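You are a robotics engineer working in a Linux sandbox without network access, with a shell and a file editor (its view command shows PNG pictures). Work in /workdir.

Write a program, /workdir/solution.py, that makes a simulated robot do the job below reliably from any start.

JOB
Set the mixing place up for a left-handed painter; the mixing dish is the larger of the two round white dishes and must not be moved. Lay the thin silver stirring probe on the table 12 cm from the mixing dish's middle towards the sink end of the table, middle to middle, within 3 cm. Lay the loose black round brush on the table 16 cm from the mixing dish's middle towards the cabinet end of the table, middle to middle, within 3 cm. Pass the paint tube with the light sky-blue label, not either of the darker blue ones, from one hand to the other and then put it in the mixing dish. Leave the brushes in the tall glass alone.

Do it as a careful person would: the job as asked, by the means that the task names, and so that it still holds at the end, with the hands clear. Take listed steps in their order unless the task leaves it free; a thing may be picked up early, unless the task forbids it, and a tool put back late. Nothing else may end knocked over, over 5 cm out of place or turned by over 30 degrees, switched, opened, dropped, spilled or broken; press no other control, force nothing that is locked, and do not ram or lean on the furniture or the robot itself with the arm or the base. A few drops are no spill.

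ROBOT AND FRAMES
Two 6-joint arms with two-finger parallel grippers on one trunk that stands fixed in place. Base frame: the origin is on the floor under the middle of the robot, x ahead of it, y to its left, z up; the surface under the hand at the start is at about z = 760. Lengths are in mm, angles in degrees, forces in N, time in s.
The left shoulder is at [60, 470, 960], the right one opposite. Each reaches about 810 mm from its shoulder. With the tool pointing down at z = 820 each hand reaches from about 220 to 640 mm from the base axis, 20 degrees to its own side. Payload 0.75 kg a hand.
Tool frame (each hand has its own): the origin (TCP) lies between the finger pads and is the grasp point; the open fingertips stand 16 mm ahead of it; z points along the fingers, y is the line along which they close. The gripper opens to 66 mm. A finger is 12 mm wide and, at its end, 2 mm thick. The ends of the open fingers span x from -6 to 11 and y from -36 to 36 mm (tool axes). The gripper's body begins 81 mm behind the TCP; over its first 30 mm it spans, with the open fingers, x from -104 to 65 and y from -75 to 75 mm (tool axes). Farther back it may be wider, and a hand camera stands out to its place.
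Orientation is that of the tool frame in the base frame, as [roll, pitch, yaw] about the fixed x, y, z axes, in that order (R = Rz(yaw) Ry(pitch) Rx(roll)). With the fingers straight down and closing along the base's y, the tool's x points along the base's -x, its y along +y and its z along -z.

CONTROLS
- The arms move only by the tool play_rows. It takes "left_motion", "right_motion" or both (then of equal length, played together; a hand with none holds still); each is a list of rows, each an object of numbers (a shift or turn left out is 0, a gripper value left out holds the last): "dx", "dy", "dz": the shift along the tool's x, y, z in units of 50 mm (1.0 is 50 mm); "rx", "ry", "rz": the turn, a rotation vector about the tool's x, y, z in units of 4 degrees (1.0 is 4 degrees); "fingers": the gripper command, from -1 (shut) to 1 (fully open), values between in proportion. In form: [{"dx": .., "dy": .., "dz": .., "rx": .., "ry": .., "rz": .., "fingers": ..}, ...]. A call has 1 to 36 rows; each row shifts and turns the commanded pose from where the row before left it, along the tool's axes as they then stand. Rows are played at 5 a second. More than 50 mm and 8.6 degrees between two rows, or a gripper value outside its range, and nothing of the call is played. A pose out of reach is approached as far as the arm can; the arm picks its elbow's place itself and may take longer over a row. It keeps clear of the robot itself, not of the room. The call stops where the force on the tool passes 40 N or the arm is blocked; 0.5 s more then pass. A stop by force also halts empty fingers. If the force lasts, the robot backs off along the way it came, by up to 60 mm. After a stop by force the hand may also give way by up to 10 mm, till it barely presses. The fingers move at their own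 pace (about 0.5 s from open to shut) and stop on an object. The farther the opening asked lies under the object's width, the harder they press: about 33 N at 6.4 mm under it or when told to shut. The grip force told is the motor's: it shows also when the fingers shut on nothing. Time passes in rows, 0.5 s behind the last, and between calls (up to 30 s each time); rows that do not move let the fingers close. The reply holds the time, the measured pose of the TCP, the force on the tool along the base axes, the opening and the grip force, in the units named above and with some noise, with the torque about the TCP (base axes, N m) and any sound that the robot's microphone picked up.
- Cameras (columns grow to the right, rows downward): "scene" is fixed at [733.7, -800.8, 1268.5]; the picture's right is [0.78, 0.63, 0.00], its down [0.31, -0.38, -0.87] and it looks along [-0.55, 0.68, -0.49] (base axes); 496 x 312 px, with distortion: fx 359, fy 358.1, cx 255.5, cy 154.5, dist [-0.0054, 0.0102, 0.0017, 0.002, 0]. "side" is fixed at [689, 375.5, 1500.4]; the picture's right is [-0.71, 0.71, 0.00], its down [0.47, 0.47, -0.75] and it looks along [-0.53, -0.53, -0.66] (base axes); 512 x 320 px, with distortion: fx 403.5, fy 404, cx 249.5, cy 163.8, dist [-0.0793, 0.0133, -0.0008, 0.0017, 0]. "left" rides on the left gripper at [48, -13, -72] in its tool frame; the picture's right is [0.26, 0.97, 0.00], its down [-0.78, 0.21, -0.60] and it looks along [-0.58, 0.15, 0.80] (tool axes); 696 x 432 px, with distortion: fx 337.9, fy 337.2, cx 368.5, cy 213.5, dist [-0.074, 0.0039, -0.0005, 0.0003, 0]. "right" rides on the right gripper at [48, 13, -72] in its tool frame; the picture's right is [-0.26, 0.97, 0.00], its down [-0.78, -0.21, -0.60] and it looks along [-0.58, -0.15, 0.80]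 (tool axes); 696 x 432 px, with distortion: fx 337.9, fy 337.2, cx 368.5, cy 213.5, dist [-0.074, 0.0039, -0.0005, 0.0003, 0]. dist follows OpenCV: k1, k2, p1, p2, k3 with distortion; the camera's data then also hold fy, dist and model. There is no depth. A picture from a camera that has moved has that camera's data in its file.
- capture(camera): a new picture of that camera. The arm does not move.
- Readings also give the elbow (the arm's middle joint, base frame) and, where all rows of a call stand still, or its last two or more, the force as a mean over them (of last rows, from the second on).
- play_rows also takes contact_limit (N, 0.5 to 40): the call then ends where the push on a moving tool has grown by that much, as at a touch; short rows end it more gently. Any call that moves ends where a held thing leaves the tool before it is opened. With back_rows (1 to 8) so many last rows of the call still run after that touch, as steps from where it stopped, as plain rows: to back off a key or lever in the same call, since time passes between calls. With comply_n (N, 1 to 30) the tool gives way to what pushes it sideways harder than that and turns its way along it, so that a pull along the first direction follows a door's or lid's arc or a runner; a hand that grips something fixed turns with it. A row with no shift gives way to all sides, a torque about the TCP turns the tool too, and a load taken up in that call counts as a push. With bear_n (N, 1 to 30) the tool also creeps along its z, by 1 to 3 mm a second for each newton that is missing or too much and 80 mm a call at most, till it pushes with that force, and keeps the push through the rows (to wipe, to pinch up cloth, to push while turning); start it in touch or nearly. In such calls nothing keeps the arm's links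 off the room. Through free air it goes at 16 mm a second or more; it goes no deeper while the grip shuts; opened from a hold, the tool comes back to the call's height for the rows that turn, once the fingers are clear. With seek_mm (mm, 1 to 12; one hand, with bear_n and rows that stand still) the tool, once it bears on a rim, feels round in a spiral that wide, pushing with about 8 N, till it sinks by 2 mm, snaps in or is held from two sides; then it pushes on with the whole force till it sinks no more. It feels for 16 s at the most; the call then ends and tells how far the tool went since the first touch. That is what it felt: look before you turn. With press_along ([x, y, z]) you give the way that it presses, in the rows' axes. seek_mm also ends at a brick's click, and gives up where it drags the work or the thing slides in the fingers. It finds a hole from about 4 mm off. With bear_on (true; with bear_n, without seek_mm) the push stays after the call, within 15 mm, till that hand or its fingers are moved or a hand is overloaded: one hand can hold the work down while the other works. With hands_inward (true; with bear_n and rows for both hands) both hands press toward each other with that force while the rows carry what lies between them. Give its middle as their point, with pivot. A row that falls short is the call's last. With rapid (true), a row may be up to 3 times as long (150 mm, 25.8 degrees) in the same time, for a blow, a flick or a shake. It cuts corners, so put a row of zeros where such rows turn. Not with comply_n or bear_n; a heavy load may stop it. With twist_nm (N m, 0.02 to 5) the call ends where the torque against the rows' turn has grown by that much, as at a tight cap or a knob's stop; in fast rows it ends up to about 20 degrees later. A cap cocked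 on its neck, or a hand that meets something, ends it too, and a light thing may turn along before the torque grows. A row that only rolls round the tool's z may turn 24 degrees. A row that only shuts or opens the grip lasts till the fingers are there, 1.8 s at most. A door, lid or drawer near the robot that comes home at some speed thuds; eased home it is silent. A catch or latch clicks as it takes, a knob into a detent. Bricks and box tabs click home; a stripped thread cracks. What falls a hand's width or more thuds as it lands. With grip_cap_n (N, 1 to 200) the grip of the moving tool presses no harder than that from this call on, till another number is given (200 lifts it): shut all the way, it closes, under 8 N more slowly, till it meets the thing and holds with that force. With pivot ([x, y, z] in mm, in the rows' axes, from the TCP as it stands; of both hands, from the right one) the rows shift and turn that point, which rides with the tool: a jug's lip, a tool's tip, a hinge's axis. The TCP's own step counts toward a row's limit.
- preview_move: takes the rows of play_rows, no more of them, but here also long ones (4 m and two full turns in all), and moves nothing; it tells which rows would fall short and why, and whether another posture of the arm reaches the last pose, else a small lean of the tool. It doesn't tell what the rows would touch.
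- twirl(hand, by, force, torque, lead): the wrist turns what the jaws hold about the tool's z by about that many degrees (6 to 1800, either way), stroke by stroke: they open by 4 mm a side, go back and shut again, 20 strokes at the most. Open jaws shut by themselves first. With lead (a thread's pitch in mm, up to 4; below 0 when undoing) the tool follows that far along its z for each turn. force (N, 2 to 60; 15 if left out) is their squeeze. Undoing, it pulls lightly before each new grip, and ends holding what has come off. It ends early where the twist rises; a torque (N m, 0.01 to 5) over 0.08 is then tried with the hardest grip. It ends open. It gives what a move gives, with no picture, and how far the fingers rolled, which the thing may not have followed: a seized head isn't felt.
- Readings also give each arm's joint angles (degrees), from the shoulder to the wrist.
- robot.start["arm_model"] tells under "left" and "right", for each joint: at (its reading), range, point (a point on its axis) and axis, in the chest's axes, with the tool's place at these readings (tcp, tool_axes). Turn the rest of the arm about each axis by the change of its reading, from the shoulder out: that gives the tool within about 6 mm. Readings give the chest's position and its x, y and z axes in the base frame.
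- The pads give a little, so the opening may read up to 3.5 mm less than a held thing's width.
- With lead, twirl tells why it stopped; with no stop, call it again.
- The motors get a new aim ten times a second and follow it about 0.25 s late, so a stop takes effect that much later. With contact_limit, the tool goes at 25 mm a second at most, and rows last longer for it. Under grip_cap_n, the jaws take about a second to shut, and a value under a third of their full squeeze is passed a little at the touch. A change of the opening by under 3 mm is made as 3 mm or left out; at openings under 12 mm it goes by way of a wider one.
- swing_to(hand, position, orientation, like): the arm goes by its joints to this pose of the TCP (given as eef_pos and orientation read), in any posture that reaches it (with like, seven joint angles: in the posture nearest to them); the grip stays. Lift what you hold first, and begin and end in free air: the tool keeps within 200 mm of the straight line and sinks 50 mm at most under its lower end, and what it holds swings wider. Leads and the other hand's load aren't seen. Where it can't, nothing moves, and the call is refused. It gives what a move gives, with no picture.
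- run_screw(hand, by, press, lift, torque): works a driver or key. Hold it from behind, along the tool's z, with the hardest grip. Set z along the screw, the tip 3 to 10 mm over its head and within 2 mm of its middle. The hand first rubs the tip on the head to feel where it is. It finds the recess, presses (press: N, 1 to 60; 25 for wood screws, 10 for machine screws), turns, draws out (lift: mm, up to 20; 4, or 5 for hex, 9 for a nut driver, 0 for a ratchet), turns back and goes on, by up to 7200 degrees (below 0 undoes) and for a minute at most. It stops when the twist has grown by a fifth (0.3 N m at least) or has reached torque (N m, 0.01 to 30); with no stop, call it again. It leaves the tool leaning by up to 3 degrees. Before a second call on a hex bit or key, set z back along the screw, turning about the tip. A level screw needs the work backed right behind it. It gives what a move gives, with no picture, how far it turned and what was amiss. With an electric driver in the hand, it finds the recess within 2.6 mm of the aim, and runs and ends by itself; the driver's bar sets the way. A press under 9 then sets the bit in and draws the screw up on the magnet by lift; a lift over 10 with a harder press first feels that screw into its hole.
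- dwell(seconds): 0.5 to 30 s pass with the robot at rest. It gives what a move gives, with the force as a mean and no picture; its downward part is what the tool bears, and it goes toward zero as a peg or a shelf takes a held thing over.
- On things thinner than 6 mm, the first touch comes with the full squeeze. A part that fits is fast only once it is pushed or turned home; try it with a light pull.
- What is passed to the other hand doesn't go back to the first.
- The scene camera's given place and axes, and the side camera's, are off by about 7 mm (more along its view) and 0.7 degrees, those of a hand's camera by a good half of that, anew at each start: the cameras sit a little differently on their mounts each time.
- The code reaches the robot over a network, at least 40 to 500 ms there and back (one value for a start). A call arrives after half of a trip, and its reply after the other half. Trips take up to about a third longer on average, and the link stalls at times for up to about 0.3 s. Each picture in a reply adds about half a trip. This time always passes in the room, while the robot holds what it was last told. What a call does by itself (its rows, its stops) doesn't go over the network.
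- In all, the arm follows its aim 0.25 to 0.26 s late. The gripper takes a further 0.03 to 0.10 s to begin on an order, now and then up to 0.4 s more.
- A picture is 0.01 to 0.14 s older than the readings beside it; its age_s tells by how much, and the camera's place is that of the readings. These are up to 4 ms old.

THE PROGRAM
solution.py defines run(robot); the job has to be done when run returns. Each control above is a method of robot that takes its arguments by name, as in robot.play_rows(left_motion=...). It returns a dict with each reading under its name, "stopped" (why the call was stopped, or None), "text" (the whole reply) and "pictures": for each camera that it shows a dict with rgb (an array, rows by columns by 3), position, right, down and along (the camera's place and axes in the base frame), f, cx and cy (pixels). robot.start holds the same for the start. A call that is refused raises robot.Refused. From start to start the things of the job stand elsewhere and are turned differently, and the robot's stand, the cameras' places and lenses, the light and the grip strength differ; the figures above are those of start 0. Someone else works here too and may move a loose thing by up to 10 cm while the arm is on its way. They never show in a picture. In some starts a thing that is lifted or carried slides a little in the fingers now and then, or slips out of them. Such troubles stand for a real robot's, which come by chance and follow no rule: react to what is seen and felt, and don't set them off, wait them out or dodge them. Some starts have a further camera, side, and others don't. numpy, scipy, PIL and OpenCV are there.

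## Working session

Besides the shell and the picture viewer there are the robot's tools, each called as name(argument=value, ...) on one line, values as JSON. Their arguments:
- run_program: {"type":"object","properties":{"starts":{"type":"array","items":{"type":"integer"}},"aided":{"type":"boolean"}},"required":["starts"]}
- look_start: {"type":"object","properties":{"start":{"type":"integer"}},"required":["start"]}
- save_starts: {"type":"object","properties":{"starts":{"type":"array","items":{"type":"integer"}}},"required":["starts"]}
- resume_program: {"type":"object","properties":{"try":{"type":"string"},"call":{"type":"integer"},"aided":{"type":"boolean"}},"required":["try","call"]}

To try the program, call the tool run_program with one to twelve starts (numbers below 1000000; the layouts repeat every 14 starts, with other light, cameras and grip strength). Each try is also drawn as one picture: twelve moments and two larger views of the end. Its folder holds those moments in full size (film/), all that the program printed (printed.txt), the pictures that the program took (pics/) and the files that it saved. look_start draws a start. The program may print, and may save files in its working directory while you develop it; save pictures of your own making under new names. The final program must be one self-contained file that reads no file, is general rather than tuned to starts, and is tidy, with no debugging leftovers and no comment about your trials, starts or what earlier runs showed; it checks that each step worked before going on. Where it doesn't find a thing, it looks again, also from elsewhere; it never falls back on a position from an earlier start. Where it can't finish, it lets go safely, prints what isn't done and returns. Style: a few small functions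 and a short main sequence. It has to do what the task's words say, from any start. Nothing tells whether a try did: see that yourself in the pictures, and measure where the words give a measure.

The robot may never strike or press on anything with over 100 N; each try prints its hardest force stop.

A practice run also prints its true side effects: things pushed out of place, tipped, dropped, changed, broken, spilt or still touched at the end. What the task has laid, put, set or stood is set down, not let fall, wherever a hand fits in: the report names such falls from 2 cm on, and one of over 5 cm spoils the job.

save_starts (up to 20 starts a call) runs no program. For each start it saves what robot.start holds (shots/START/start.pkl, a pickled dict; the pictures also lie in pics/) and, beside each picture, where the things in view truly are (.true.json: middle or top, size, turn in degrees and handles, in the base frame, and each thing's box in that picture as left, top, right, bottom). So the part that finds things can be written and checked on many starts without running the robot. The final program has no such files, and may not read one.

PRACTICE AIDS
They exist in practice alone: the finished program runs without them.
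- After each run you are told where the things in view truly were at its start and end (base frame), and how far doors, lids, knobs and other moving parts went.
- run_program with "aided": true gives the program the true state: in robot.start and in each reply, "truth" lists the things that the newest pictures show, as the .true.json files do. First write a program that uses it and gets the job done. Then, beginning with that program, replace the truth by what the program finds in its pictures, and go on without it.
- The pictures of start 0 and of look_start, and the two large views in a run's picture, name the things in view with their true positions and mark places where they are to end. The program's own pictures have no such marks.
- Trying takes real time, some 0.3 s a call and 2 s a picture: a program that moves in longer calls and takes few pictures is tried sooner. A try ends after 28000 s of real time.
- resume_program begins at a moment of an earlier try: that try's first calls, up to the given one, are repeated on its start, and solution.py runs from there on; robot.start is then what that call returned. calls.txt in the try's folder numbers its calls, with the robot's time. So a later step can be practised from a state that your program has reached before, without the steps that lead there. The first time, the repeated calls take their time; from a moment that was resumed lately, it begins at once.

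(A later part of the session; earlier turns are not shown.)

View /workdir/runs/029_start437/film.png

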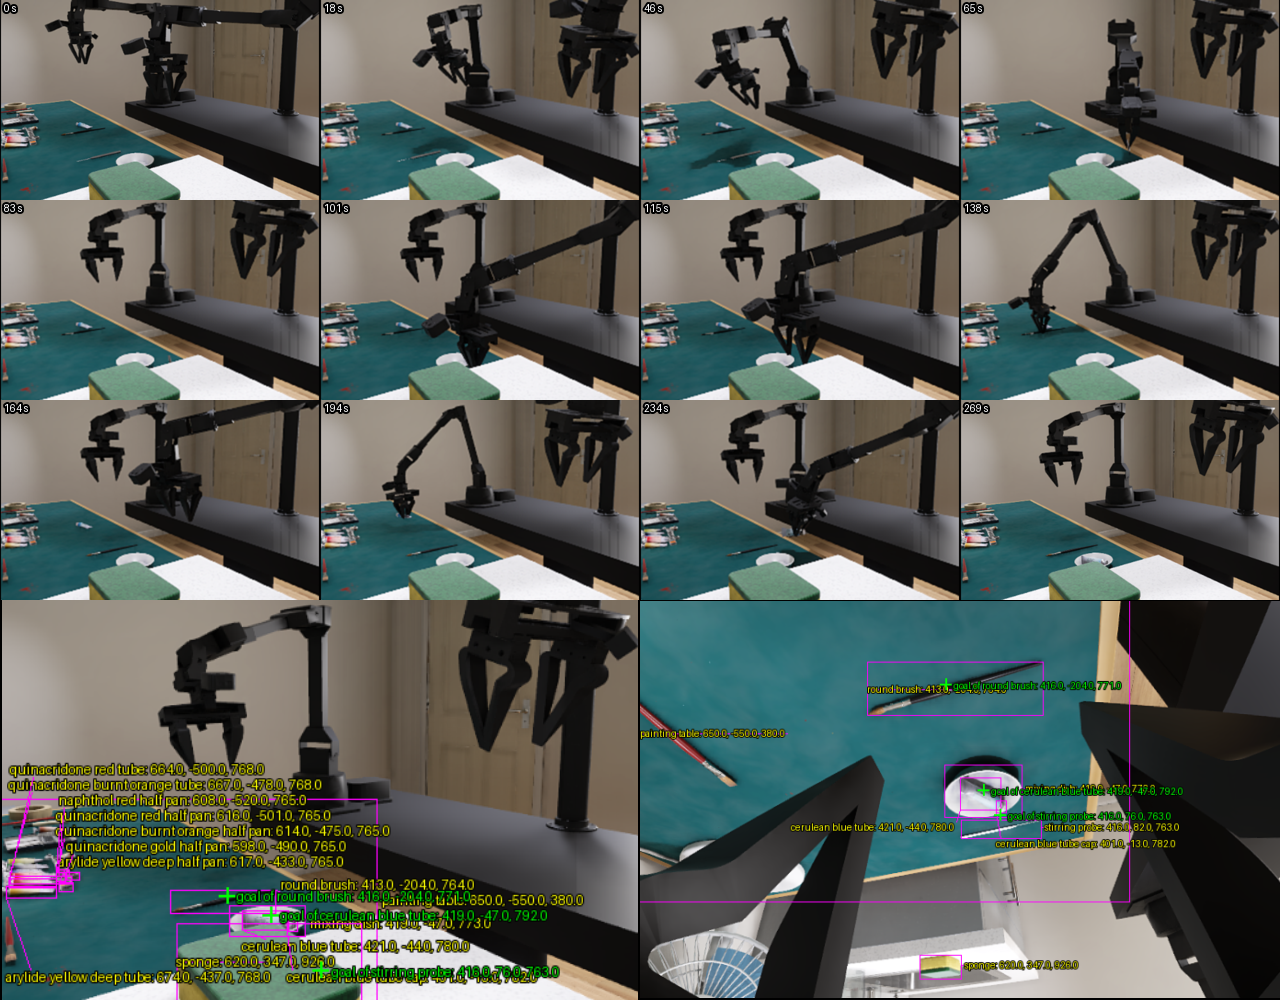

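View /workdir/runs/029_start439/film.png

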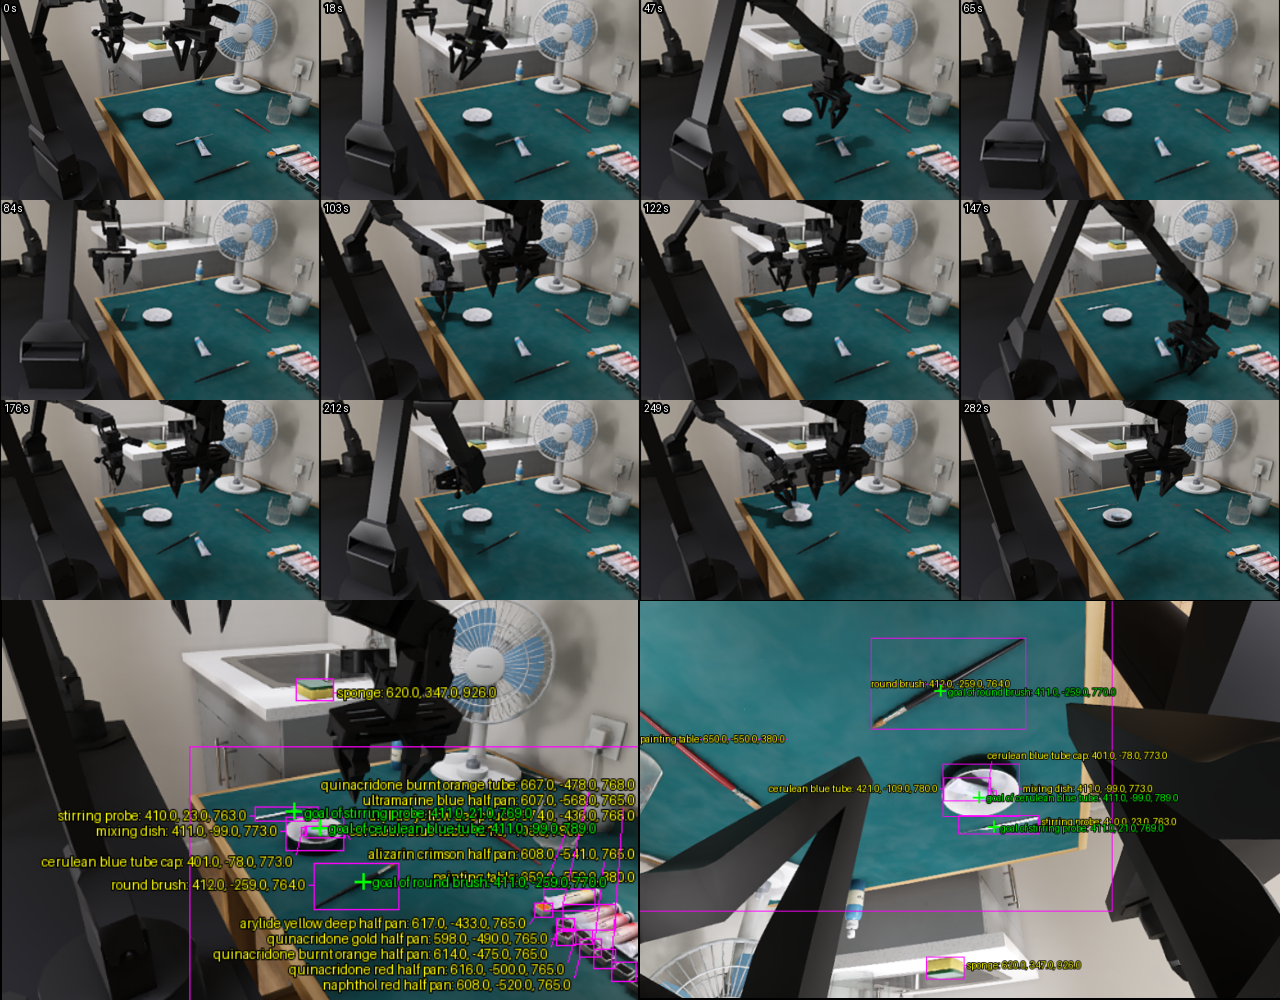

